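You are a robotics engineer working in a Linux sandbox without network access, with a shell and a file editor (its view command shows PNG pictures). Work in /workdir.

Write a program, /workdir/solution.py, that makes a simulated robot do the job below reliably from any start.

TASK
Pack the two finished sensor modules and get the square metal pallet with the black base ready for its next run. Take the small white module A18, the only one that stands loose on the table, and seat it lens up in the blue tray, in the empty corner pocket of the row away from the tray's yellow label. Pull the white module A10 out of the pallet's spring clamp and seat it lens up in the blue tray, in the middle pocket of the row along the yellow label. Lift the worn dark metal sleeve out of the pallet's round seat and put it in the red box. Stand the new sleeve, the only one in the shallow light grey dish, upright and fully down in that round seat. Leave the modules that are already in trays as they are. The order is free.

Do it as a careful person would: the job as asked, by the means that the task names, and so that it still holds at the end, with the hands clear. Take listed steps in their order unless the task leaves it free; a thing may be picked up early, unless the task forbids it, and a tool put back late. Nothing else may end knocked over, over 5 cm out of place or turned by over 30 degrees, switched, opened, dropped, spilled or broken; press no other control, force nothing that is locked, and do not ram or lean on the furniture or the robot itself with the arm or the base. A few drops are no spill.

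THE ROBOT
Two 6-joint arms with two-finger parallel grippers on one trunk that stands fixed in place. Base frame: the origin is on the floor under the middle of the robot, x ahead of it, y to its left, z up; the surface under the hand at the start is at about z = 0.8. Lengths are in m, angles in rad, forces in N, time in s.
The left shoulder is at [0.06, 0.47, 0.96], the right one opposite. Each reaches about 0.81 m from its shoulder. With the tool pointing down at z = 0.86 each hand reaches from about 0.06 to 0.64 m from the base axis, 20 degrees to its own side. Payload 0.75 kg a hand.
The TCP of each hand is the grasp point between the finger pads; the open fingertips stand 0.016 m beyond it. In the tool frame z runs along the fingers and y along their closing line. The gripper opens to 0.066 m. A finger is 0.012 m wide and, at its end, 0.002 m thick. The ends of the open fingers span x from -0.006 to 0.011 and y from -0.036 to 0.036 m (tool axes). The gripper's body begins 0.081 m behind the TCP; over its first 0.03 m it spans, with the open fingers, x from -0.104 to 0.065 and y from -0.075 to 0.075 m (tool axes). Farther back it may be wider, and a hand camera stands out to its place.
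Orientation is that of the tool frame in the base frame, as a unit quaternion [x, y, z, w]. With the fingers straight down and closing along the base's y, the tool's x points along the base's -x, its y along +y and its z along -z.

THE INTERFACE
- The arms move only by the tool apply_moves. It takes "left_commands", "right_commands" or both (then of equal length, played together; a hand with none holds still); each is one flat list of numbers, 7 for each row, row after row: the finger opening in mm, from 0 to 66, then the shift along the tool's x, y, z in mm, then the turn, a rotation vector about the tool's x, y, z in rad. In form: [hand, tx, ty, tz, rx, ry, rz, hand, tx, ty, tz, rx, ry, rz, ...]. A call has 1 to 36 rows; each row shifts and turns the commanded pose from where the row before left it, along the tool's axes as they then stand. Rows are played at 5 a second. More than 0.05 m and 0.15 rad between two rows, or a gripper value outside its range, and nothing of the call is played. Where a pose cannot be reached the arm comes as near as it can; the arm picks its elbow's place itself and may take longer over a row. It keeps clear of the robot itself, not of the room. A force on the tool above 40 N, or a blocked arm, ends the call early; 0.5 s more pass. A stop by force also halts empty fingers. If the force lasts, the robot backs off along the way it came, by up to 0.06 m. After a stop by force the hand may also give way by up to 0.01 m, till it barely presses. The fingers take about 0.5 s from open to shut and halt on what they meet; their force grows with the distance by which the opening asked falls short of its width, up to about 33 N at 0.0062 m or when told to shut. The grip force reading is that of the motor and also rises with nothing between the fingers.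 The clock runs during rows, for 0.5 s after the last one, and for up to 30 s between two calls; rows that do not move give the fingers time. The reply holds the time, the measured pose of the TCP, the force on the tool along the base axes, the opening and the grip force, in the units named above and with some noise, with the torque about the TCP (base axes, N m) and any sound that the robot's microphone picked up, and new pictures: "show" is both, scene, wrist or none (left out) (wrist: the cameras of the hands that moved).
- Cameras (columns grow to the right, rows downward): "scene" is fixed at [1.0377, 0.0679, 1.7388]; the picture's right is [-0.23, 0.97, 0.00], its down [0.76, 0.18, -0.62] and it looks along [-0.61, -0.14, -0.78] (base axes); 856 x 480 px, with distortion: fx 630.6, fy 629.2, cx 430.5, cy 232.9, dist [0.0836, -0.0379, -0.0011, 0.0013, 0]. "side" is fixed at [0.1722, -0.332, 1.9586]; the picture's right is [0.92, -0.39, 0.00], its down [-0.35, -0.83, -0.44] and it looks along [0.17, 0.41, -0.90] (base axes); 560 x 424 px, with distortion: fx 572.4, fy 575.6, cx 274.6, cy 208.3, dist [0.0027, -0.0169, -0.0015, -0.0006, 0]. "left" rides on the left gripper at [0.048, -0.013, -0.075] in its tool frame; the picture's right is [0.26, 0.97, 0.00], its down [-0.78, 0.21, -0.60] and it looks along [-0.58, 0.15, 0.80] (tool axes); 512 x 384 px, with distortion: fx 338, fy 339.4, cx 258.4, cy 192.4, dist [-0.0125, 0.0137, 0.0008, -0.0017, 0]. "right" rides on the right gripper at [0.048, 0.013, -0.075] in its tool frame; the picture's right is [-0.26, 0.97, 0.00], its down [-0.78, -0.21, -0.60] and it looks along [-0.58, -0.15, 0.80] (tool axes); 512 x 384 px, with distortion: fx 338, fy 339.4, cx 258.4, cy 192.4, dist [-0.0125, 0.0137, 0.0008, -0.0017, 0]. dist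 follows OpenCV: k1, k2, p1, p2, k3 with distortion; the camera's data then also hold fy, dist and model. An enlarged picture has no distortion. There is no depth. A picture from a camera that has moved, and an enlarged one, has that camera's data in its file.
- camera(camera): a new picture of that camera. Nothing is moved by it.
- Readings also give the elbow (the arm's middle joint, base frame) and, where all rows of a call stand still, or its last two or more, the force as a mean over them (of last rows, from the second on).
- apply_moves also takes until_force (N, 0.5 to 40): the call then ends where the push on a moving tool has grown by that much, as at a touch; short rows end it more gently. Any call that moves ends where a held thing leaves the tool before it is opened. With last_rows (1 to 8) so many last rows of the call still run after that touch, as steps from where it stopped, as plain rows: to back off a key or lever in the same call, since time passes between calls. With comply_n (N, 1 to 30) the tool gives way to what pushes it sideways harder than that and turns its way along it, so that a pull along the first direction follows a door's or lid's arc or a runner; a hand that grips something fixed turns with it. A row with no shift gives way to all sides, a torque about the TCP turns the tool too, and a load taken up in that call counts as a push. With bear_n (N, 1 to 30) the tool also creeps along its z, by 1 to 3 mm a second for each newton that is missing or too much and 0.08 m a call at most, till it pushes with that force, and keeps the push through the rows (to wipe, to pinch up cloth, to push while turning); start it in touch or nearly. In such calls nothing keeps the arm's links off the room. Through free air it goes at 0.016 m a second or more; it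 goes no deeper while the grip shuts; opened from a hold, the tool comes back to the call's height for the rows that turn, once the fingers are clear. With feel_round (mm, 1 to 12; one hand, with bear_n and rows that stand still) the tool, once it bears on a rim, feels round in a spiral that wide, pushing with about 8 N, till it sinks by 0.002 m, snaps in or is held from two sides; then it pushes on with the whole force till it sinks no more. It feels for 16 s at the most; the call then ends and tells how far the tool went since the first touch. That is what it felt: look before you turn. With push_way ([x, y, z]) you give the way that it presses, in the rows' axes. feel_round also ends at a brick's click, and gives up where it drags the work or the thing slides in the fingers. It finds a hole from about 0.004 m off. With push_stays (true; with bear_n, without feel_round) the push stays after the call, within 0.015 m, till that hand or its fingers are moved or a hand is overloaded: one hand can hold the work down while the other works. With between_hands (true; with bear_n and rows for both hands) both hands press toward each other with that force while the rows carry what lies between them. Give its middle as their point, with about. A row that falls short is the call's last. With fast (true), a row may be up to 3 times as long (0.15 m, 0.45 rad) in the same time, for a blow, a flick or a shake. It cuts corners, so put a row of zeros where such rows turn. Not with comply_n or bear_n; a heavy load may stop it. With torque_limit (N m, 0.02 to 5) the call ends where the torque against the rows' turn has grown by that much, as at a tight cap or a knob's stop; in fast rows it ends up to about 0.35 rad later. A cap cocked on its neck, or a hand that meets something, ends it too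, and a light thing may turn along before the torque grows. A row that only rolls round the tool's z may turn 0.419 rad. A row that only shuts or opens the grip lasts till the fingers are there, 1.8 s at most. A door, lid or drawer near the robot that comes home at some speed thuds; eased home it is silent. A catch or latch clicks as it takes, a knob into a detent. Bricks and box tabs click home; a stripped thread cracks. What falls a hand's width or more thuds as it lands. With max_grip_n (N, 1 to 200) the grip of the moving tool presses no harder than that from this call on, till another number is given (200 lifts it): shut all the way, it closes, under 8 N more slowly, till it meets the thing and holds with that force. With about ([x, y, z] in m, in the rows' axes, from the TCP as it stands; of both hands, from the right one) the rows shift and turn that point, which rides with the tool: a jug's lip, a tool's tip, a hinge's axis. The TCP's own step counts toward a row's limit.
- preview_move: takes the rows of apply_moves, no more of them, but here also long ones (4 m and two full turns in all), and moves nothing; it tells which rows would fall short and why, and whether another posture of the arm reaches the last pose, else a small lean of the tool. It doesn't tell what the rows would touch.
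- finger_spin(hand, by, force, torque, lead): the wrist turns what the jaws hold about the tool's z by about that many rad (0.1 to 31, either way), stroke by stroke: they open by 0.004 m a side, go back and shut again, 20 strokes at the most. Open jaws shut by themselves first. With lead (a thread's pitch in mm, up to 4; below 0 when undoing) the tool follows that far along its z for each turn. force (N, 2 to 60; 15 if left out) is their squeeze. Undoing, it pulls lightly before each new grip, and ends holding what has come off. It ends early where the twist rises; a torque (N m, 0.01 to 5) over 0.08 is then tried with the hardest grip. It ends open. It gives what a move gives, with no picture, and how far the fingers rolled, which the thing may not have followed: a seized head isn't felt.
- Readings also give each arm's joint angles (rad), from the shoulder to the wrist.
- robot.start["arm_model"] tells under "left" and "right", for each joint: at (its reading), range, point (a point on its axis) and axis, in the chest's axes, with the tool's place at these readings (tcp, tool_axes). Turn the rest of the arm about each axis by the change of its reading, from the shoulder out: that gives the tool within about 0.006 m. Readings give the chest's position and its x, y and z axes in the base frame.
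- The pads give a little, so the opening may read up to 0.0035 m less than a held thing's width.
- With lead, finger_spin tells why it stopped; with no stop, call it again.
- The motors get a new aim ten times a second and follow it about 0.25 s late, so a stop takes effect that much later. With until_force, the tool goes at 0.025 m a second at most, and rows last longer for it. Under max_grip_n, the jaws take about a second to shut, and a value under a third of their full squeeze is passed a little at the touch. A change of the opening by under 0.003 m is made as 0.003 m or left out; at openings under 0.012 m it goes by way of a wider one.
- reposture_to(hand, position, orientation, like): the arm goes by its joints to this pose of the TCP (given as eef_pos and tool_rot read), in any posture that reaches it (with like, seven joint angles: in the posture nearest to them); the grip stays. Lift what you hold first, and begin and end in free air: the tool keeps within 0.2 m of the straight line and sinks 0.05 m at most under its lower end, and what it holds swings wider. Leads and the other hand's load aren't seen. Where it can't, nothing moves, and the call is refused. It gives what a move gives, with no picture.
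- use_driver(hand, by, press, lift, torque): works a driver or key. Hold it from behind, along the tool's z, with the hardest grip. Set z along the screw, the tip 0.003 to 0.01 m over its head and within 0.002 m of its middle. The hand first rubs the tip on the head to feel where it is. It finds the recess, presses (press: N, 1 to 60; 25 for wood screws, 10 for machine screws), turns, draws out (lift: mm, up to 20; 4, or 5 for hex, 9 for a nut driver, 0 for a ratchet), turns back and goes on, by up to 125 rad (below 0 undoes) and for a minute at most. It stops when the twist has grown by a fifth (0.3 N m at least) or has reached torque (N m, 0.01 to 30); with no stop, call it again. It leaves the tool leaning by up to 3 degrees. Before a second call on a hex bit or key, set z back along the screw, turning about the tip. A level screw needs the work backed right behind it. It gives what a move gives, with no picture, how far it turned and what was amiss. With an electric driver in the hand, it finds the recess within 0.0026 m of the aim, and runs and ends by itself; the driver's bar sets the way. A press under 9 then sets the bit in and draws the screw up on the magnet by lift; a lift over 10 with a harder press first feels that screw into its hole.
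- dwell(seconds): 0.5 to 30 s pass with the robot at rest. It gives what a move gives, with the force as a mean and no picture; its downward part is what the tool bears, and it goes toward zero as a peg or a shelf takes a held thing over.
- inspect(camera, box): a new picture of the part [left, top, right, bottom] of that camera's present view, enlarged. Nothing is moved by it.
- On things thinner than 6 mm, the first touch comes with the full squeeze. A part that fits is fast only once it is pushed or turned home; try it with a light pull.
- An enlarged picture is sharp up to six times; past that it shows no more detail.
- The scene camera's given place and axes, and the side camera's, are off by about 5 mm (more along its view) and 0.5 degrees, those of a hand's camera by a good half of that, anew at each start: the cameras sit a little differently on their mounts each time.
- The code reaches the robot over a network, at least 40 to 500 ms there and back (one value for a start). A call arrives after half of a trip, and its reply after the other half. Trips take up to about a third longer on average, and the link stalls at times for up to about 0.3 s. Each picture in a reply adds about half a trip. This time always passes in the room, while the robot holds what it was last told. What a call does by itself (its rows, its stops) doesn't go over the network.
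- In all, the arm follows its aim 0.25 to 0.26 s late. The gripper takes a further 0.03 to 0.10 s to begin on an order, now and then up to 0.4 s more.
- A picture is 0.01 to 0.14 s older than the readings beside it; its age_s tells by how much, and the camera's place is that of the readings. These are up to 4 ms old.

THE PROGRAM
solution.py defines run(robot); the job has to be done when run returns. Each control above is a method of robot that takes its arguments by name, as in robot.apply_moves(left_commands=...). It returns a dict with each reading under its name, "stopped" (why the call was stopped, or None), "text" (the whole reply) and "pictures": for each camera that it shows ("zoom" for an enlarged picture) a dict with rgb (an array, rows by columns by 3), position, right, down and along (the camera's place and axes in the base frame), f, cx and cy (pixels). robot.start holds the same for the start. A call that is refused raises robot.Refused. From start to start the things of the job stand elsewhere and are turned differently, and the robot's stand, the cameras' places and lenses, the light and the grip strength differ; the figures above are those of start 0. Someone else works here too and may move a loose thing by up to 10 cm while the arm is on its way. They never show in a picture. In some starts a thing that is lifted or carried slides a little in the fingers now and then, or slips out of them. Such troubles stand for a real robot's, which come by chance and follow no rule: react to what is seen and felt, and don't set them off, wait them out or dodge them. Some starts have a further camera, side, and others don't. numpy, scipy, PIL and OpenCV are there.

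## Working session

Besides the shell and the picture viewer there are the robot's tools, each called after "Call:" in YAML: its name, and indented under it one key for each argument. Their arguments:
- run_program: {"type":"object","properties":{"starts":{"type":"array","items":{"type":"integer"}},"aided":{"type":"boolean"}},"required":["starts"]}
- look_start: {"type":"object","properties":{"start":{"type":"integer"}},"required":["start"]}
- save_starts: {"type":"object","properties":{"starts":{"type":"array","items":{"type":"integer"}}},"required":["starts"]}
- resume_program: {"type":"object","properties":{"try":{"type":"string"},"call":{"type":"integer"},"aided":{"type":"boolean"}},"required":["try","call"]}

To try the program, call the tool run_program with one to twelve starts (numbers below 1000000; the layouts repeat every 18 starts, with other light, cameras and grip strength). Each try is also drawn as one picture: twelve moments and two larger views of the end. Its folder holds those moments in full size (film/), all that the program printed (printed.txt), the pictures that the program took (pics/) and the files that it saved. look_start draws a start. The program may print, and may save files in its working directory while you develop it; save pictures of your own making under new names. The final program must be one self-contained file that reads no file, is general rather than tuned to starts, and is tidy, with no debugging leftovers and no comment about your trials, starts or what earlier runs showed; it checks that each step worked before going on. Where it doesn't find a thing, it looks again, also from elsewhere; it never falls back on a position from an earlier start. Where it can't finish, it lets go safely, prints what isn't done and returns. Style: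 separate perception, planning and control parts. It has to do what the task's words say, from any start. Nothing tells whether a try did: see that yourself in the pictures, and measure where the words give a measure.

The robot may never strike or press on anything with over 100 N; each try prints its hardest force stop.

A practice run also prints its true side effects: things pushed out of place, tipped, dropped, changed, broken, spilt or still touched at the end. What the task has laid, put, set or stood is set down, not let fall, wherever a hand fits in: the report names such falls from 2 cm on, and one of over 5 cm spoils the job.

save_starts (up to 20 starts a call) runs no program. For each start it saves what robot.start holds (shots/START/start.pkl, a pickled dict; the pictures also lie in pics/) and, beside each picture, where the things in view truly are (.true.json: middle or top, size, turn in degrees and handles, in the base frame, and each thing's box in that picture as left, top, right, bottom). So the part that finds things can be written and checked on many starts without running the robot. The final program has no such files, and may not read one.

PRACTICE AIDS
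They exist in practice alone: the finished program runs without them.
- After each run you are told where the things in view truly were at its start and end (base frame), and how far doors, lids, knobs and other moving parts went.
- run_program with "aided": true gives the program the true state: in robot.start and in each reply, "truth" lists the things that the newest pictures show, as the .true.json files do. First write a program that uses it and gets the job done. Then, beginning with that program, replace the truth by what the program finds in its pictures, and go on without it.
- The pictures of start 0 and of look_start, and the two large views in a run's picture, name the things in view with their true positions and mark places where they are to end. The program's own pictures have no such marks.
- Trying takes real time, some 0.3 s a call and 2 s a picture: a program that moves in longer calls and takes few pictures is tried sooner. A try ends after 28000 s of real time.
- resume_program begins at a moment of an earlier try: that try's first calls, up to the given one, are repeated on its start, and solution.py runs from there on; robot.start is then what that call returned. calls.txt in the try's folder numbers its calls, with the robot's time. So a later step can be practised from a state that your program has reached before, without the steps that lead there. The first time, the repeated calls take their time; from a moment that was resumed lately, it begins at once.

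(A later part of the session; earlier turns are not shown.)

View /workdir/v/a.png

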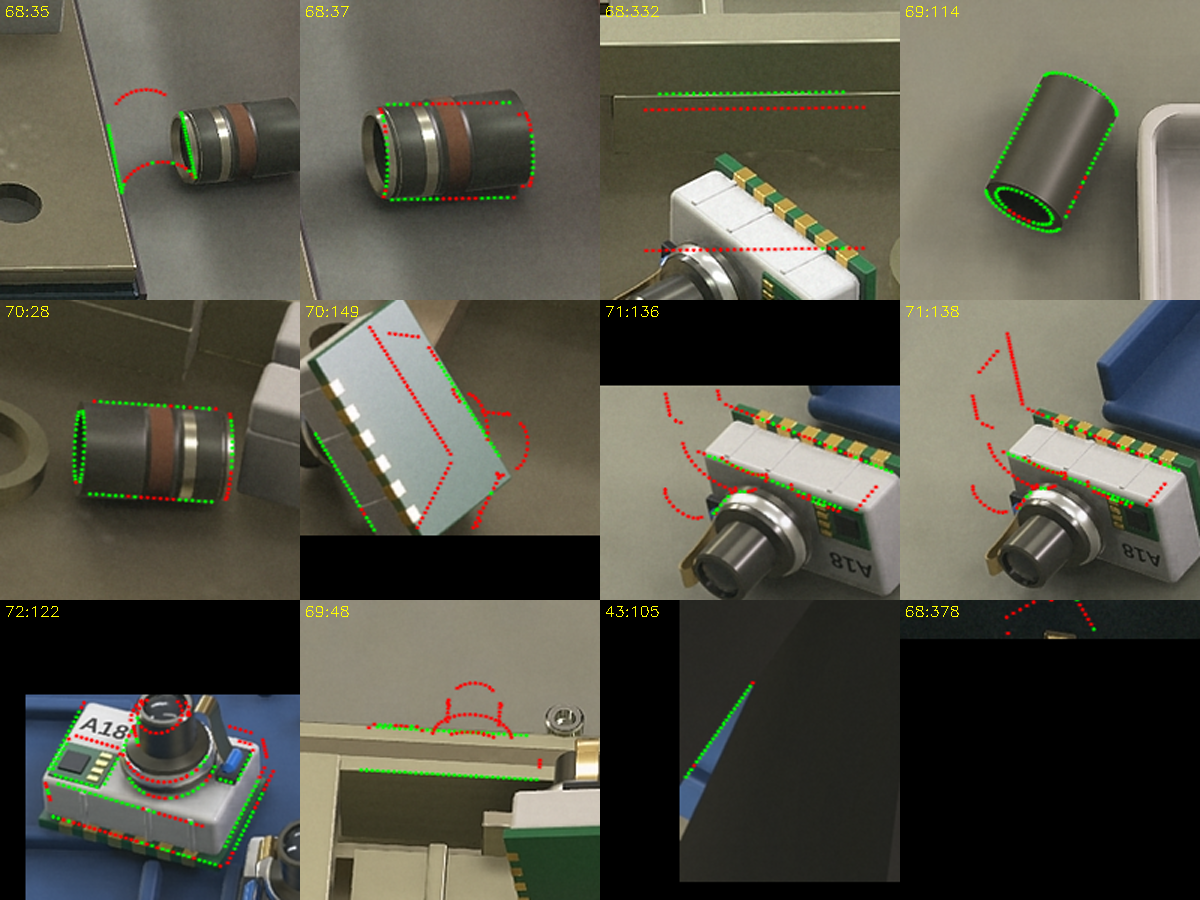

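```bash
cd /workdir && wc -l src/p*.py && cat build.sh && diff -r src /tmp/src_before_topple
```

```text
   137 src/p1_geometry.py
   104 src/p2_shape.py
   223 src/p3a_models.py
    66 src/p3b_kinematics.py
   394 src/p4_perception.py
   307 src/p5_world.py
   453 src/p6_planning.py
   261 src/p7_control.py
   334 src/p8_job.py
  2279 total
#!/bin/sh
# ./build.sh -> final solution.py ; ./build.sh dev [faults] -> with logging hooks
cd /workdir
if [ "$1" = dev ]; then cat src/p*.py dev/hooks.py > solution.py; else cat src/p*.py > solution.py; fi
if [ -n "$2" ]; then echo "_FAULT = '$2'.split()" >> solution.py; cat dev/faults.py >> solution.py; fi
python3 -c "import ast;ast.parse(open('solution.py').read())"
diff -r src/p1_geometry.py /tmp/src_before_topple/p1_geometry.py
92,95d91
< def lean(T):
<     return angle_between(T[:3, 2], EZ)
< 
< 
diff -r src/p3a_models.py /tmp/src_before_topple/p3a_models.py
7d6
<     `falls` are the turns by which it can topple, and `toppled` its poses on the ground after them.
10c9
<     def __init__(self, shape, hull, period=2 * math.pi, proof=0.25, falls=()):
---
>     def __init__(self, shape, hull, period=2 * math.pi, proof=0.25):
13,16c12,15
<         self.corners = np.vstack([solid.corners for solid in hull])
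<         self.middle = (self.corners.min(axis=0) + self.corners.max(axis=0)) / 2
<         self.radius = np.linalg.norm(self.corners[:, :2], axis=1).max()
<         self.toppled = [pose(-np.append(R[:2] @ self.middle, (self.corners @ R[2]).min()), R) for R in map(rot, falls)]
---
>         corners = np.vstack([solid.corners for solid in hull])
>         self.corners = corners
>         self.middle = (corners.min(axis=0) + corners.max(axis=0)) / 2
>         self.radius = np.linalg.norm(corners[:, :2], axis=1).max()
46,47c45
<     return Kind(s, [Solid.box((-17, 17), (-11, 11), (0, 12)), Solid.round(lens, 0, 8, (12, 27), 5.5)],
<                 falls=[angle * DEG * EX for angle in (90, -90, 111, -111)] + [-135 * DEG * EY])
---
>     return Kind(s, [Solid.box((-17, 17), (-11, 11), (0, 12)), Solid.round(lens, 0, 8, (12, 27), 5.5)])
59c57
<     return Kind(s, [Solid.round(0, 0, 7.4, (0, 23.2))], period=0, proof=0.35, falls=[90 * DEG * EY])
---
>     return Kind(s, [Solid.round(0, 0, 7.4, (0, 23.2))], period=0, proof=0.35)
diff -r src/p4_perception.py /tmp/src_before_topple/p4_perception.py
254c254
<     z = TABLE + apply(stance, kind.middle)[2]
---
>     z = TABLE + stance[2, 3] + kind.middle[2]
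269,270c269
<     period = 2 * math.pi if lean(stance) > DEG else kind.period
<     turns = np.arange(0, period, 3 * cell / max(kind.radius, 0.012)) if period else [0.0]
---
>     turns = np.arange(0, kind.period, 3 * cell / kind.radius) if kind.period else [0.0]
299,300c298,299
< def search(view, kind, xs, ys, stance=np.eye(4), count=8):
<     """Fits of a thing that has this stance on the table anywhere within an area, the best first."""
---
> def search(view, kind, xs, ys, stances=(np.eye(4),), count=8):
>     """Fits of a thing anywhere within an area, the best first."""
302c301,302
<     starts = [T @ standing(0, 0, flip, 0) for T in sweep(view, kind.sought, stance, xs, ys, count) for flip in flips]
---
>     starts = [T @ standing(0, 0, flip, 0) for stance in stances
>               for T in sweep(view, kind.sought, stance, xs, ys, count) for flip in flips]
```

```bash
cd /workdir && cat src/p1_geometry.py src/p2_shape.py src/p3a_models.py
```

```text
"""Packs two sensor modules into the blue tray and changes the sleeve of the pallet.

Parts: geometry, shapes of the things, perception, planning, control, the job.
Poses are 4x4 matrices. The shapes are written in millimetres, all else in metres.
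"""
import contextlib
import functools
import itertools
import math

import cv2
import numpy as np
from scipy.spatial import ConvexHull
from scipy.spatial.transform import Rotation

MM = 0.001
DEG = math.pi / 180
TABLE = 0.8
EX, EY, EZ = np.eye(3)


# ======================================================================== geometry

def unit(v):
    v = np.asarray(v, float)
    return v / (np.linalg.norm(v, axis=-1, keepdims=True) + 1e-12)


def rot(vector):
    return cv2.Rodrigues(np.asarray(vector, float))[0]


def rotvec(matrix):
    return Rotation.from_matrix(matrix).as_rotvec()


def pose(position=(0, 0, 0), rotation=np.eye(3)):
    T = np.eye(4)
    T[:3, :3], T[:3, 3] = rotation, position
    return T


def standing(x, y, yaw=0.0, z=TABLE):
    return pose((x, y, z), rot(yaw * EZ))


def inverse(T):
    return pose(-T[:3, :3].T @ T[:3, 3], T[:3, :3].T)


def apply(T, points):
    return np.asarray(points, float) @ T[:3, :3].T + T[:3, 3]


def shifted(T, shift):
    return pose(shift) @ T


def twist(step):
    """The small motion (shift, turn) as a pose."""
    return pose(step[:3], rot(step[3:]))


def difference(A, B):
    """The motion (shift, turn), in the axes of A, that leads from A to B."""
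    D = inverse(A) @ B
    return np.concatenate([D[:3, 3], rotvec(D[:3, :3])])


def adjoint(T):
    """Carries a small motion from the frame T into the frame that T is given in."""
    R = T[:3, :3]
    A = np.zeros((6, 6))
    A[:3, :3] = A[3:, 3:] = R
    A[:3, 3:] = np.cross(T[:3, 3], R.T).T
    return A


def spread(shift, turn):
    """Covariance of a small motion with these standard deviations."""
    return np.diag(np.concatenate([np.broadcast_to(shift, 3), np.broadcast_to(turn, 3)]) ** 2)


def yaw_of(T):
    return math.atan2(T[1, 0], T[0, 0])


def angle_between(a, b):
    return math.acos(float(np.clip(unit(a) @ unit(b), -1, 1)))


def lean(T):
    return angle_between(T[:3, 2], EZ)


def wrap(angle):
    return (angle + math.pi) % (2 * math.pi) - math.pi


class Solid:
    """A convex body, kept as its corners and as the planes n.x + d <= 0."""

    def __init__(self, corners, planes=None):
        self.corners = np.asarray(corners, float)
        if planes is None:
            planes = ConvexHull(self.corners).equations
            planes = planes[np.unique(planes.round(5) + 0.0, axis=0, return_index=True)[1]]
        self.planes = planes

    @staticmethod
    def box(xs, ys, zs):
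        return Solid(np.array(list(itertools.product(xs, ys, zs))) * MM)

    @staticmethod
    def round(x, y, radius, zs, top_radius=None):
        angles = np.arange(16) * math.pi / 8
        rings = zip(zs, (radius, top_radius or radius))
        return Solid(np.array([(x + r * math.cos(a), y + r * math.sin(a), z)
                               for z, r in rings for a in angles]) * MM)

    def moved(self, T):
        normals = self.planes[:, :3] @ T[:3, :3].T
        return Solid(apply(T, self.corners), np.c_[normals, self.planes[:, 3] - normals @ T[:3, 3]])

    def distance(self, points):
        """Distance of points from the body (a lower bound near its edges; below 0 inside)."""
        return (points @ self.planes[:, :3].T + self.planes[:, 3]).max(axis=-1)

    def hides(self, eye, points, grown):
        """Which lines of sight from the eye to the points pass through the body."""
        at_eye = self.planes[:, :3] @ eye + self.planes[:, 3] - grown
        at_points = points @ self.planes[:, :3].T + self.planes[:, 3] - grown
        slope = at_points - at_eye
        crossing = -at_eye / np.where(np.abs(slope) < 1e-12, 1e-12, slope)
        enters = np.where(slope < 0, crossing, 0).max(axis=1)
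        leaves = np.where(slope >= 0, crossing, 1).min(axis=1)
        return np.maximum(enters, 0) < np.minimum(leaves, 1)


# ======================================================================== shapes

# How the colour (log RGB) inside an edge differs from the colour outside; zeros if not known.
ANY = np.zeros(3)
BRIGHT = unit([1, 1, 1])
DARK = -BRIGHT
GREEN = unit([-0.8, 0.7, -0.1])
DEEP_GREEN = unit([-1, -0.4, -0.7])
BLUE = unit([-1, -0.2, 0.7])
YELLOW = unit([1, 0.5, -0.8])
RED = unit([0.5, -0.8, -0.8])
# Some edges only show where their outward side faces the eye, others only where it faces away.
NEAR, FAR = 1, -1


class Shape:
    """What a thing looks like: points along its edges, and the bodies that can hide them.

    Each edge keeps the `detail` in force when it was added: how wide the feature is that it bounds.
    """

    def __init__(self, spacing):
        self.spacing = spacing
        self.detail = 100
        self.rows = np.zeros((0, 14))
        self.solids = []
        self.barrels = []
        self.patches = []

    @staticmethod
    def _rows(points, along, outward, tone, only=0, detail=100):
        parts = np.broadcast_arrays(points * MM, unit(along), unit(outward), tone)
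        return np.c_[np.hstack(parts), np.tile((only, detail * MM), (len(points), 1))]

    def _add(self, *edge):
        self.rows = np.vstack([self.rows, self._rows(*edge, self.detail)])

    def _count(self, length):
        return max(2, round(length / self.spacing))

    def line(self, a, b, outward=EZ, tone=ANY, trim=0.5, only=0):
        a, b = np.array(a, float), np.array(b, float)
        length = np.linalg.norm(b - a)
        count = self._count(length - 2 * trim)
        steps = trim + (np.arange(count) + 0.5) / count * (length - 2 * trim)
        self._add(a + steps[:, None] * unit(b - a), b - a, outward, tone, only)

    def rectangle(self, xs, ys, z, tone=ANY, trim=0.5, below=False, sides="xXyY", only=0):
        """The outline of a level face; with below, the lower edges of four upright faces."""
        (x0, x1), (y0, y1) = xs, ys
        edges = {"x": ((x0, y0, z), (x0, y1, z), -EX), "X": ((x1, y0, z), (x1, y1, z), EX),
                 "y": ((x0, y0, z), (x1, y0, z), -EY), "Y": ((x0, y1, z), (x1, y1, z), EY)}
        for a, b, outward in (edges[side] for side in sides):
            self.line(a, b, -EZ if below else outward, tone, trim, only)

    def circle(self, x, y, z, radius, tone=ANY, only=0):
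        count = max(8, self._count(2 * math.pi * radius))
        angles = np.arange(count) * 2 * math.pi / count
        radial = np.c_[np.cos(angles), np.sin(angles), np.zeros(count)]
        self._add((x, y, z) + radius * radial, np.cross(EZ, radial), radial, tone, only)

    def corners(self, x, y, zs, tone=ANY):
        """The upright edges of a block about the z axis, where they are part of its outline."""
        for sx, sy in itertools.product((1, -1), repeat=2):
            for outward in (sx * EX, sy * EY):
                self.line((sx * x, sy * y, zs[0]), (sx * x, sy * y, zs[1]), outward, tone, 0, FAR)

    def block(self, xs, ys, zs, top=ANY, foot=ANY, upright=True, trim=0.5):
        self.solids.append(Solid.box(xs, ys, zs))
        if top is not None:
            self.rectangle(xs, ys, zs[1], top, trim)
        if foot is not None:
            self.rectangle(xs, ys, zs[0], foot, trim, below=True)
        if upright:
            for x, y in itertools.product(xs, ys):
                self.line((x, y, zs[0]), (x, y, zs[1]), EX, ANY, trim)

    def barrel(self, x, y, radius, zs, tone=ANY):
        """An upright cylinder, whose outline depends on where it is seen from."""
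        self.solids.append(Solid.round(x, y, radius, zs))
        self.barrels.append((np.array([x, y, 0.0]) * MM, radius * MM, zs, tone))

    def paint(self, xs, ys, z, hue):
        """A level patch whose colour (log RGB) leans well toward a hue."""
        grid = itertools.product(np.linspace(*xs, 4), np.linspace(*ys, 8), [z])
        self.patches.append((np.array(list(grid)) * MM, hue))

    def edges_from(self, eye):
        """Rows of (point, direction, outward, tone, near or far, detail) as seen from the eye."""
        rows = [self.rows]
        for centre, radius, (z0, z1), tone in self.barrels:
            toward = (eye - centre) * (1, 1, 0)
            cosine = radius / max(np.linalg.norm(toward), 1e-6)
            if cosine > 0.7:
                continue
            count = self._count(z1 - z0)
            heights = z0 + (np.arange(count) + 0.5) / count * (z1 - z0)
            for sine in (math.sqrt(1 - cosine ** 2), -math.sqrt(1 - cosine ** 2)):
                outward = cosine * unit(toward) + sine * np.cross(EZ, unit(toward))
                points = (centre + radius * outward) / MM + heights[:, None] * EZ
                rows.append(self._rows(points, EZ, outward, tone))
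        return np.vstack(rows)


class Kind:
    """A sort of thing: its look, its bulk and the turn after which it looks about the same.

    `proof` is the evidence that a close look must give before it counts as found.
    `falls` are the turns by which it can topple, and `toppled` its poses on the ground after them.
    """

    def __init__(self, shape, hull, period=2 * math.pi, proof=0.25, falls=()):
        self.shape, self.hull, self.period, self.proof = shape, hull, period, proof
        self.sought = self
        self.corners = np.vstack([solid.corners for solid in hull])
        self.middle = (self.corners.min(axis=0) + self.corners.max(axis=0)) / 2
        self.radius = np.linalg.norm(self.corners[:, :2], axis=1).max()
        self.toppled = [pose(-np.append(R[:2] @ self.middle, (self.corners @ R[2]).min()), R) for R in map(rot, falls)]


# Where the lens stands on a module (mm), and the direction from it to the flex cable.
LENS, FLEX = 3.56, 12 * DEG


def module_kind():
    """The origin is in the middle of the foot, and x points to the end with the lens."""
    s, lens = Shape(1.0), LENS
    s.solids += [Solid.box((-17, 17), (-11, 11), (0, 3.2)), Solid.box((-15.8, 15.8), (-9.6, 9.6), (3.2, 10.5)),
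                 Solid.round(lens, 0, 8.2, (11, 14.5), 7.4), Solid.round(lens, 0, 7.2, (14.5, 16.5)),
                 Solid.box((7.5, 13.5), (0.5, 5), (13, 25)), Solid.box((12.7, 16), (-1, 7), (11, 12.4)),
                 Solid.box((-15.3, -5.5), (-9, -0.6), (11, 11.9))]
    s.detail = 2.5
    s.rectangle((-17, 17), (-10.8, 10.8), 0.35, GREEN, below=True, sides="xXY")
    s.rectangle((-17, 17), (-10.8, 10.8), 0.25, ANY, below=True, sides="y")
    s.rectangle((-16.3, 16.3), (-10.9, 10.9), 3.3, -DEEP_GREEN, trim=2, below=True, sides="xX")
    s.detail = 100
    s.corners(16.2, 10, (4, 10.5))
    s.rectangle((-16.45, 16.45), (-10.2, 10.2), 11.0, BRIGHT, trim=2, sides="xyY", only=FAR)
    s.rectangle((-16.15, 16.15), (-9.9, 9.9), 10.9, BRIGHT, trim=2, sides="xyY", only=NEAR)
    s.rectangle((-15.33, -5.51), (-9.05, -0.59), 12.13, DEEP_GREEN)
    s.rectangle((12.5, 16.4), (-1.16, 7.08), 12.67, DARK, sides="XyY")
    s.circle(lens, 0, 12.44, 7.86, DARK, NEAR)
    s.circle(lens, 0, 15.49, 7.86, DARK, FAR)
    s.circle(lens, 0, 16.93, 7.38, DARK, NEAR)
    s.barrel(lens, 0, 4.82, (19, 26), DARK)
    s.circle(lens, 0, 25.79, 5.11, ANY, FAR)
    s.circle(lens, 0, 27, 3.83, DARK)
    return Kind(s, [Solid.box((-17, 17), (-11, 11), (0, 12)), Solid.round(lens, 0, 8, (12, 27), 5.5)],
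                falls=[angle * DEG * EX for angle in (90, -90, 111, -111)] + [-135 * DEG * EY])


def sleeve_kind(bore):
    """The far side of the mouth may glint, so its edge can be either darker or brighter."""
    s = Shape(1.0)
    s.barrel(0, 0, 7.3, (1.5, 21.5))
    s.circle(0, 0, 0.2, 7.3, ANY, NEAR)
    s.circle(0, 0, 23.0, bore, DARK, NEAR)
    s.circle(0, 0, 23.0, bore, DARK if bore < 6 else ANY, FAR)
    if bore < 6:
        s.circle(0, 0, 23.2, 7.3, ANY, FAR)
    return Kind(s, [Solid.round(0, 0, 7.4, (0, 23.2))], period=0, proof=0.35, falls=[90 * DEG * EY])


def tray_kind():
    """The yellow label lies on the side of -x."""
    s = Shape(2.5)
    s.solids.append(Solid.box((-59.5, 59.5), (-84.5, 84.5), (0, 4)))
    s.rectangle((-59.8, 59.8), (-81, 81), 4.44, BLUE, sides="xX", only=FAR)
    s.rectangle((-59.8, 59.8), (-84.9, 84.9), 1.5, BLUE, below=True)
    s.rectangle((-57, -48.8), (-23.1, 23.1), 5.75, YELLOW)
    s.paint((-40, 50), (-70, 70), 5, (-1, 0, 1))
    s.paint((-55, -51), (-21, 21), 5.75, (0.5, 0.5, -1))
    hull = [Solid.box((-60, 60), (-85, 85), (0, 5)), Solid.box((-42, 42), (-75, 75), (5, 9))]
    for sign in (1, -1):
        hull.append(Solid.box((-59.8, 59.8), (sign * 82.1, sign * 84.9), (5, 14)))
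        s.solids.append(hull[-1])
        s.line((-59.8, sign * 84.9, 14), (59.8, sign * 84.9, 14), sign * EY, BLUE, 2, FAR)
    s.detail = 2.3
    for sign in (1, -1):
        s.line((-59.8, sign * 82.1, 14), (59.8, sign * 82.1, 14), -sign * EY, BRIGHT, 2, NEAR)
    for x, y, sign in itertools.product((-27, 27), (-54, 0, 54), (1, -1)):
        for xs, ys, long_sides in ((sorted((x + sign * 12.73, x + sign * 14.9)), (y - 11.7, y + 11.7), "xX"),
                                   ((x - 8.5, x + 8.5), sorted((y + sign * 18.52, y + sign * 21.03)), "yY")):
            s.solids.append(Solid.box(xs, ys, (5, 8)))
            s.rectangle(xs, ys, 9.0, BRIGHT, only=FAR)
            s.rectangle(xs, ys, 8.8, BRIGHT, only=NEAR)
            s.rectangle(xs, ys, 4.9, DARK, below=True, sides=long_sides)
    return Kind(s, hull, proof=0.16)


def pallet_kind():
    """The spring clamp lies on the side of -x."""
    s = Shape(2.5)
    s.solids += [Solid.box((-80, 80), (-80, 80), (18, 44)), Solid.box((-79, 77), (-78, 78), (44, 47)),
                 Solid.box((-50, -19), (-43, 38), (47, 58)), Solid.round(21, 12, 11.2, (47, 47.5))]
    s.rectangle((-79.6, 77.3), (-78.1, 78.1), 47)
    for x, y, z, radius in ((59.8, 58.1, 47, 5.44), (12.8, -60.1, 47, 5.44), (32.5, -60.1, 47, 2.3),
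                            (-36.2, -55.1, 69, 4), (-36.2, 53.2, 62, 4), (21, 12, 51.2, 8.6)):
        s.circle(x, y, z, radius, DARK)
    s.circle(21, 12, 51.2, 11.45)
    s.circle(21, 12, 47, 11.45, ANY, NEAR)
    first = len(s.solids)
    s.block((-13.3, 31.7), (-52.9, -44), (48, 54.3), foot=None, upright=False)
    s.block((-54.1, -16.4), (-64.9, -43.6), (47, 69))
    s.block((-18.7, -11.3), (-43.6, 38.2), (47, 68.1))
    s.block((-54.1, -50.8), (-43.6, 38.2), (47, 68.1), upright=False)
    s.block((-54.1, -20.4), (38.2, 76.1), (47, 62))
    s.block((-16.1, 11.5), (52.3, 74.1), (47, 65.5), top=None, foot=BRIGHT, upright=False, trim=2)
    s.rectangle((-16.1, -5), (52.3, 74.1), 65.5, BRIGHT, 2)
    s.rectangle((0.4, 11.5), (52.3, 74.1), 65.5, BRIGHT, 2)
    return Kind(s, [Solid.box((-80, 80), (-80, 80), (0, 47)), Solid.box((-54, -12), (-44, 38), (47, 62.3)),
                    Solid.box((-54, -46), (44, 76), (47, 72)), Solid.round(21, 12, 11.5, (47, 51.2))] + s.solids[first:], proof=0.33)


def tub_kind(x, y, height, wall, floor, tone):
    s = Shape(2.5)
    for sign in (1, -1):
        s.solids += [Solid.box((sign * (x - 2), sign * (x - 0.7)), (0.7 - y, y - 0.7), (0, height - 1)),
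                     Solid.box((0.7 - x, x - 0.7), (sign * (y - 2), sign * (y - 0.7)), (0, height - 1))]
    s.rectangle((-x, x), (-y, y), height, tone, 6, only=FAR)
    if tone is BRIGHT:
        s.rectangle((-x, x), (-y, y), height + 0.5, tone, 6, only=NEAR)
    else:
        s.rectangle((-x, x), (-y, y), 0.4, tone, 6, below=True)
        s.paint((-30, 30), (-40, 40), height / 2, (1, -1, 0))
    s.detail = wall
    s.rectangle((wall - x, x - wall), (wall - y, y - wall), height + 0.2, DARK, 4)
    hull = [Solid.box((-x, x), (-y, y), (0, floor))]
    for sign in (1, -1):
        hull += [Solid.box((sign * (x - 3), sign * x), (-y, y), (0, height)),
                 Solid.box((-x, x), (sign * (y - 3), sign * y), (0, height))]
    return Kind(s, hull, math.pi, proof=0.16)


def dish_kind():
    """From afar its thin rim shows as a bright line, which is wider than the rim itself."""
    kind, line = tub_kind(55, 40, 16, 2.7, 4, BRIGHT), Shape(2.5)
    for grown, tone in ((1.5, BRIGHT), (-4.2, DARK)):
        line.rectangle((-55 - grown, 55 + grown), (-40 - grown, 40 + grown), 16, tone, 6)
    kind.sought, kind.proof = Kind(line, kind.hull, kind.period), 0.48
    return kind


def post_foot(height):
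    s = Shape(4)
    s.solids.append(Solid.box((-19, 19), (-19, 19), (0, 620)))
    for face in (EX, -EX, EY, -EY):
        side = np.cross(EZ, face)
        s.line(20 * (face + side) + 8 * EZ, 20 * (face + side) + height * EZ)
        for sign in (1, -1):
            foot = 20 * face + sign * 4.2 * side
            s.line(foot + 10 * EZ, foot + height * EZ, sign * side, DARK)
    s.spacing = 1.5
    s.rectangle((-20.4, 20.4), (-50.8, 50.8), 4, BRIGHT, sides="yY")
    for sign in (1, -1):
        s.rectangle((-20.4, 20.4), sorted((sign * 20, sign * 50.8)), 4, BRIGHT, sides="xX")
    return s


def post_kind():
    """The tall post on the bench, with its terminal box on the side of +x."""
    s = post_foot(160)
    s.spacing = 4
    s.block((20.3, 121.9), (-26.4, 16.8), (205, 325), trim=6)
    kind = Kind(s, [Solid.box((-20, 20), (-20, 20), (0, 640)), Solid.box((20, 125), (-50, 20), (185, 345)),
                    Solid.box((20, 80), (-55, 10), (0, 640)), Solid.box((-20, 20), (-50, 50), (0, 4)),
                    Solid.box((-10, 4), (-43, 43), (0, 11))])
    kind.sought = Kind(post_foot(40), [Solid.box((-20, 20), (-50, 50), (0, 20))], math.pi)
    return kind


MODULE, TRAY, PALLET, POST = module_kind(), tray_kind(), pallet_kind(), post_kind()
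NEW_SLEEVE, WORN_SLEEVE = sleeve_kind(5.5), sleeve_kind(6.05)
DISH, BOX = dish_kind(), tub_kind(40, 55.5, 33.7, 2, 3, RED)
LARGE = {"pallet": PALLET, "tray": TRAY, "box": BOX, "dish": DISH, "post": POST}
SMALL = {"worn": WORN_SLEEVE, "A10": MODULE, "A18": MODULE, "new": NEW_SLEEVE}

# Places on the things, each in the frame of its thing.
POCKETS = {(row, place): standing(row * 27 * MM, place * 54 * MM, -90 * DEG, 5 * MM)
           for row in (-1, 1) for place in (-1, 0, 1)}
CLAMP = standing(-29.9 * MM, -3.9 * MM, -90 * DEG, 58.8 * MM)
SEAT, PALLET_TOP = standing(21 * MM, 12 * MM, 0, 47 * MM), standing(55 * MM, -28 * MM, 0, 47 * MM)
FLOORS = {"dish": 4.2 * MM, "box": 3 * MM, "tray": 5 * MM, "pallet": 47 * MM, None: 0.0}

# The gripper, in the tool's frame. TIP lies between the fingertips.
TIP = np.array([2.5, 0, 15.5]) * MM


def finger_solids(opening):
    solids = []
    for sign in (1, -1):
        tip = [(x, y, 15.5) for x in (-2.4, 7.5) for y in (0, 1.8)]
        knee = [(x, y, -41) for x in (-22, 19) for y in (5.5, 26)]
        root = list(itertools.product((-27, 30), (4, 26), (-44, -82)))
        for corners in (tip + knee, knee + root):
            solids.append(Solid((np.array(corners) * MM + opening / 2 * EY) * (1, sign, 1)))
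    return solids


def finger_shape(opening):
    """The outlines of the fingers as the hand's camera sees them."""
    s = Shape(1.2)
    for sign in (1, -1):
        inner, outer, back, edge, shoulder = (
            (np.array(point) + (opening / MM / 2 - 0.08) * EY) * (1, sign, 1)
            for point in ((-2.18, 0, 15.16), (7.31, 0, 15.16), (-12.9, 3.02, -14), (7.31, 3.04, 15.16),
                          (13.18, 15.82, -14)))
        s.line(inner, outer, -sign * EY, DARK, 1)
        s.line(inner, back, (-1, -sign, 0), DARK, 1)
        s.line(edge, shoulder, (1, sign, 1), DARK, 1)
    return s


def palm_solids(side):
    """The rail, the wrist, the block on its bracket and the small camera."""
    camera_y = -13 if side == "left" else 13
    rail = [(x, y, z) for z in (-81, -103) for sign in (1, -1)
            for x, y in ((-24, sign * 75), (22, sign * 75), (-34, sign * 20), (28, sign * 20))]
    block = [(x, y, z) for y in (-23, 23) for x, z in ((-104, -96), (-64, -113), (-74, -141), (-115, -123))]
    return [Solid(np.array(rail) * MM), Solid(np.array(block) * MM),
            Solid.box((-70, 24), (-20, 20), (-115, -138)), Solid.round(0, 0, 34, (-103, -215)),
            Solid.box((42, 63), (camera_y - 10, camera_y + 10), (-74, -94))]


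PLATFORM = Solid.box((-200, 172), (-610, 610), (780, 836))
```

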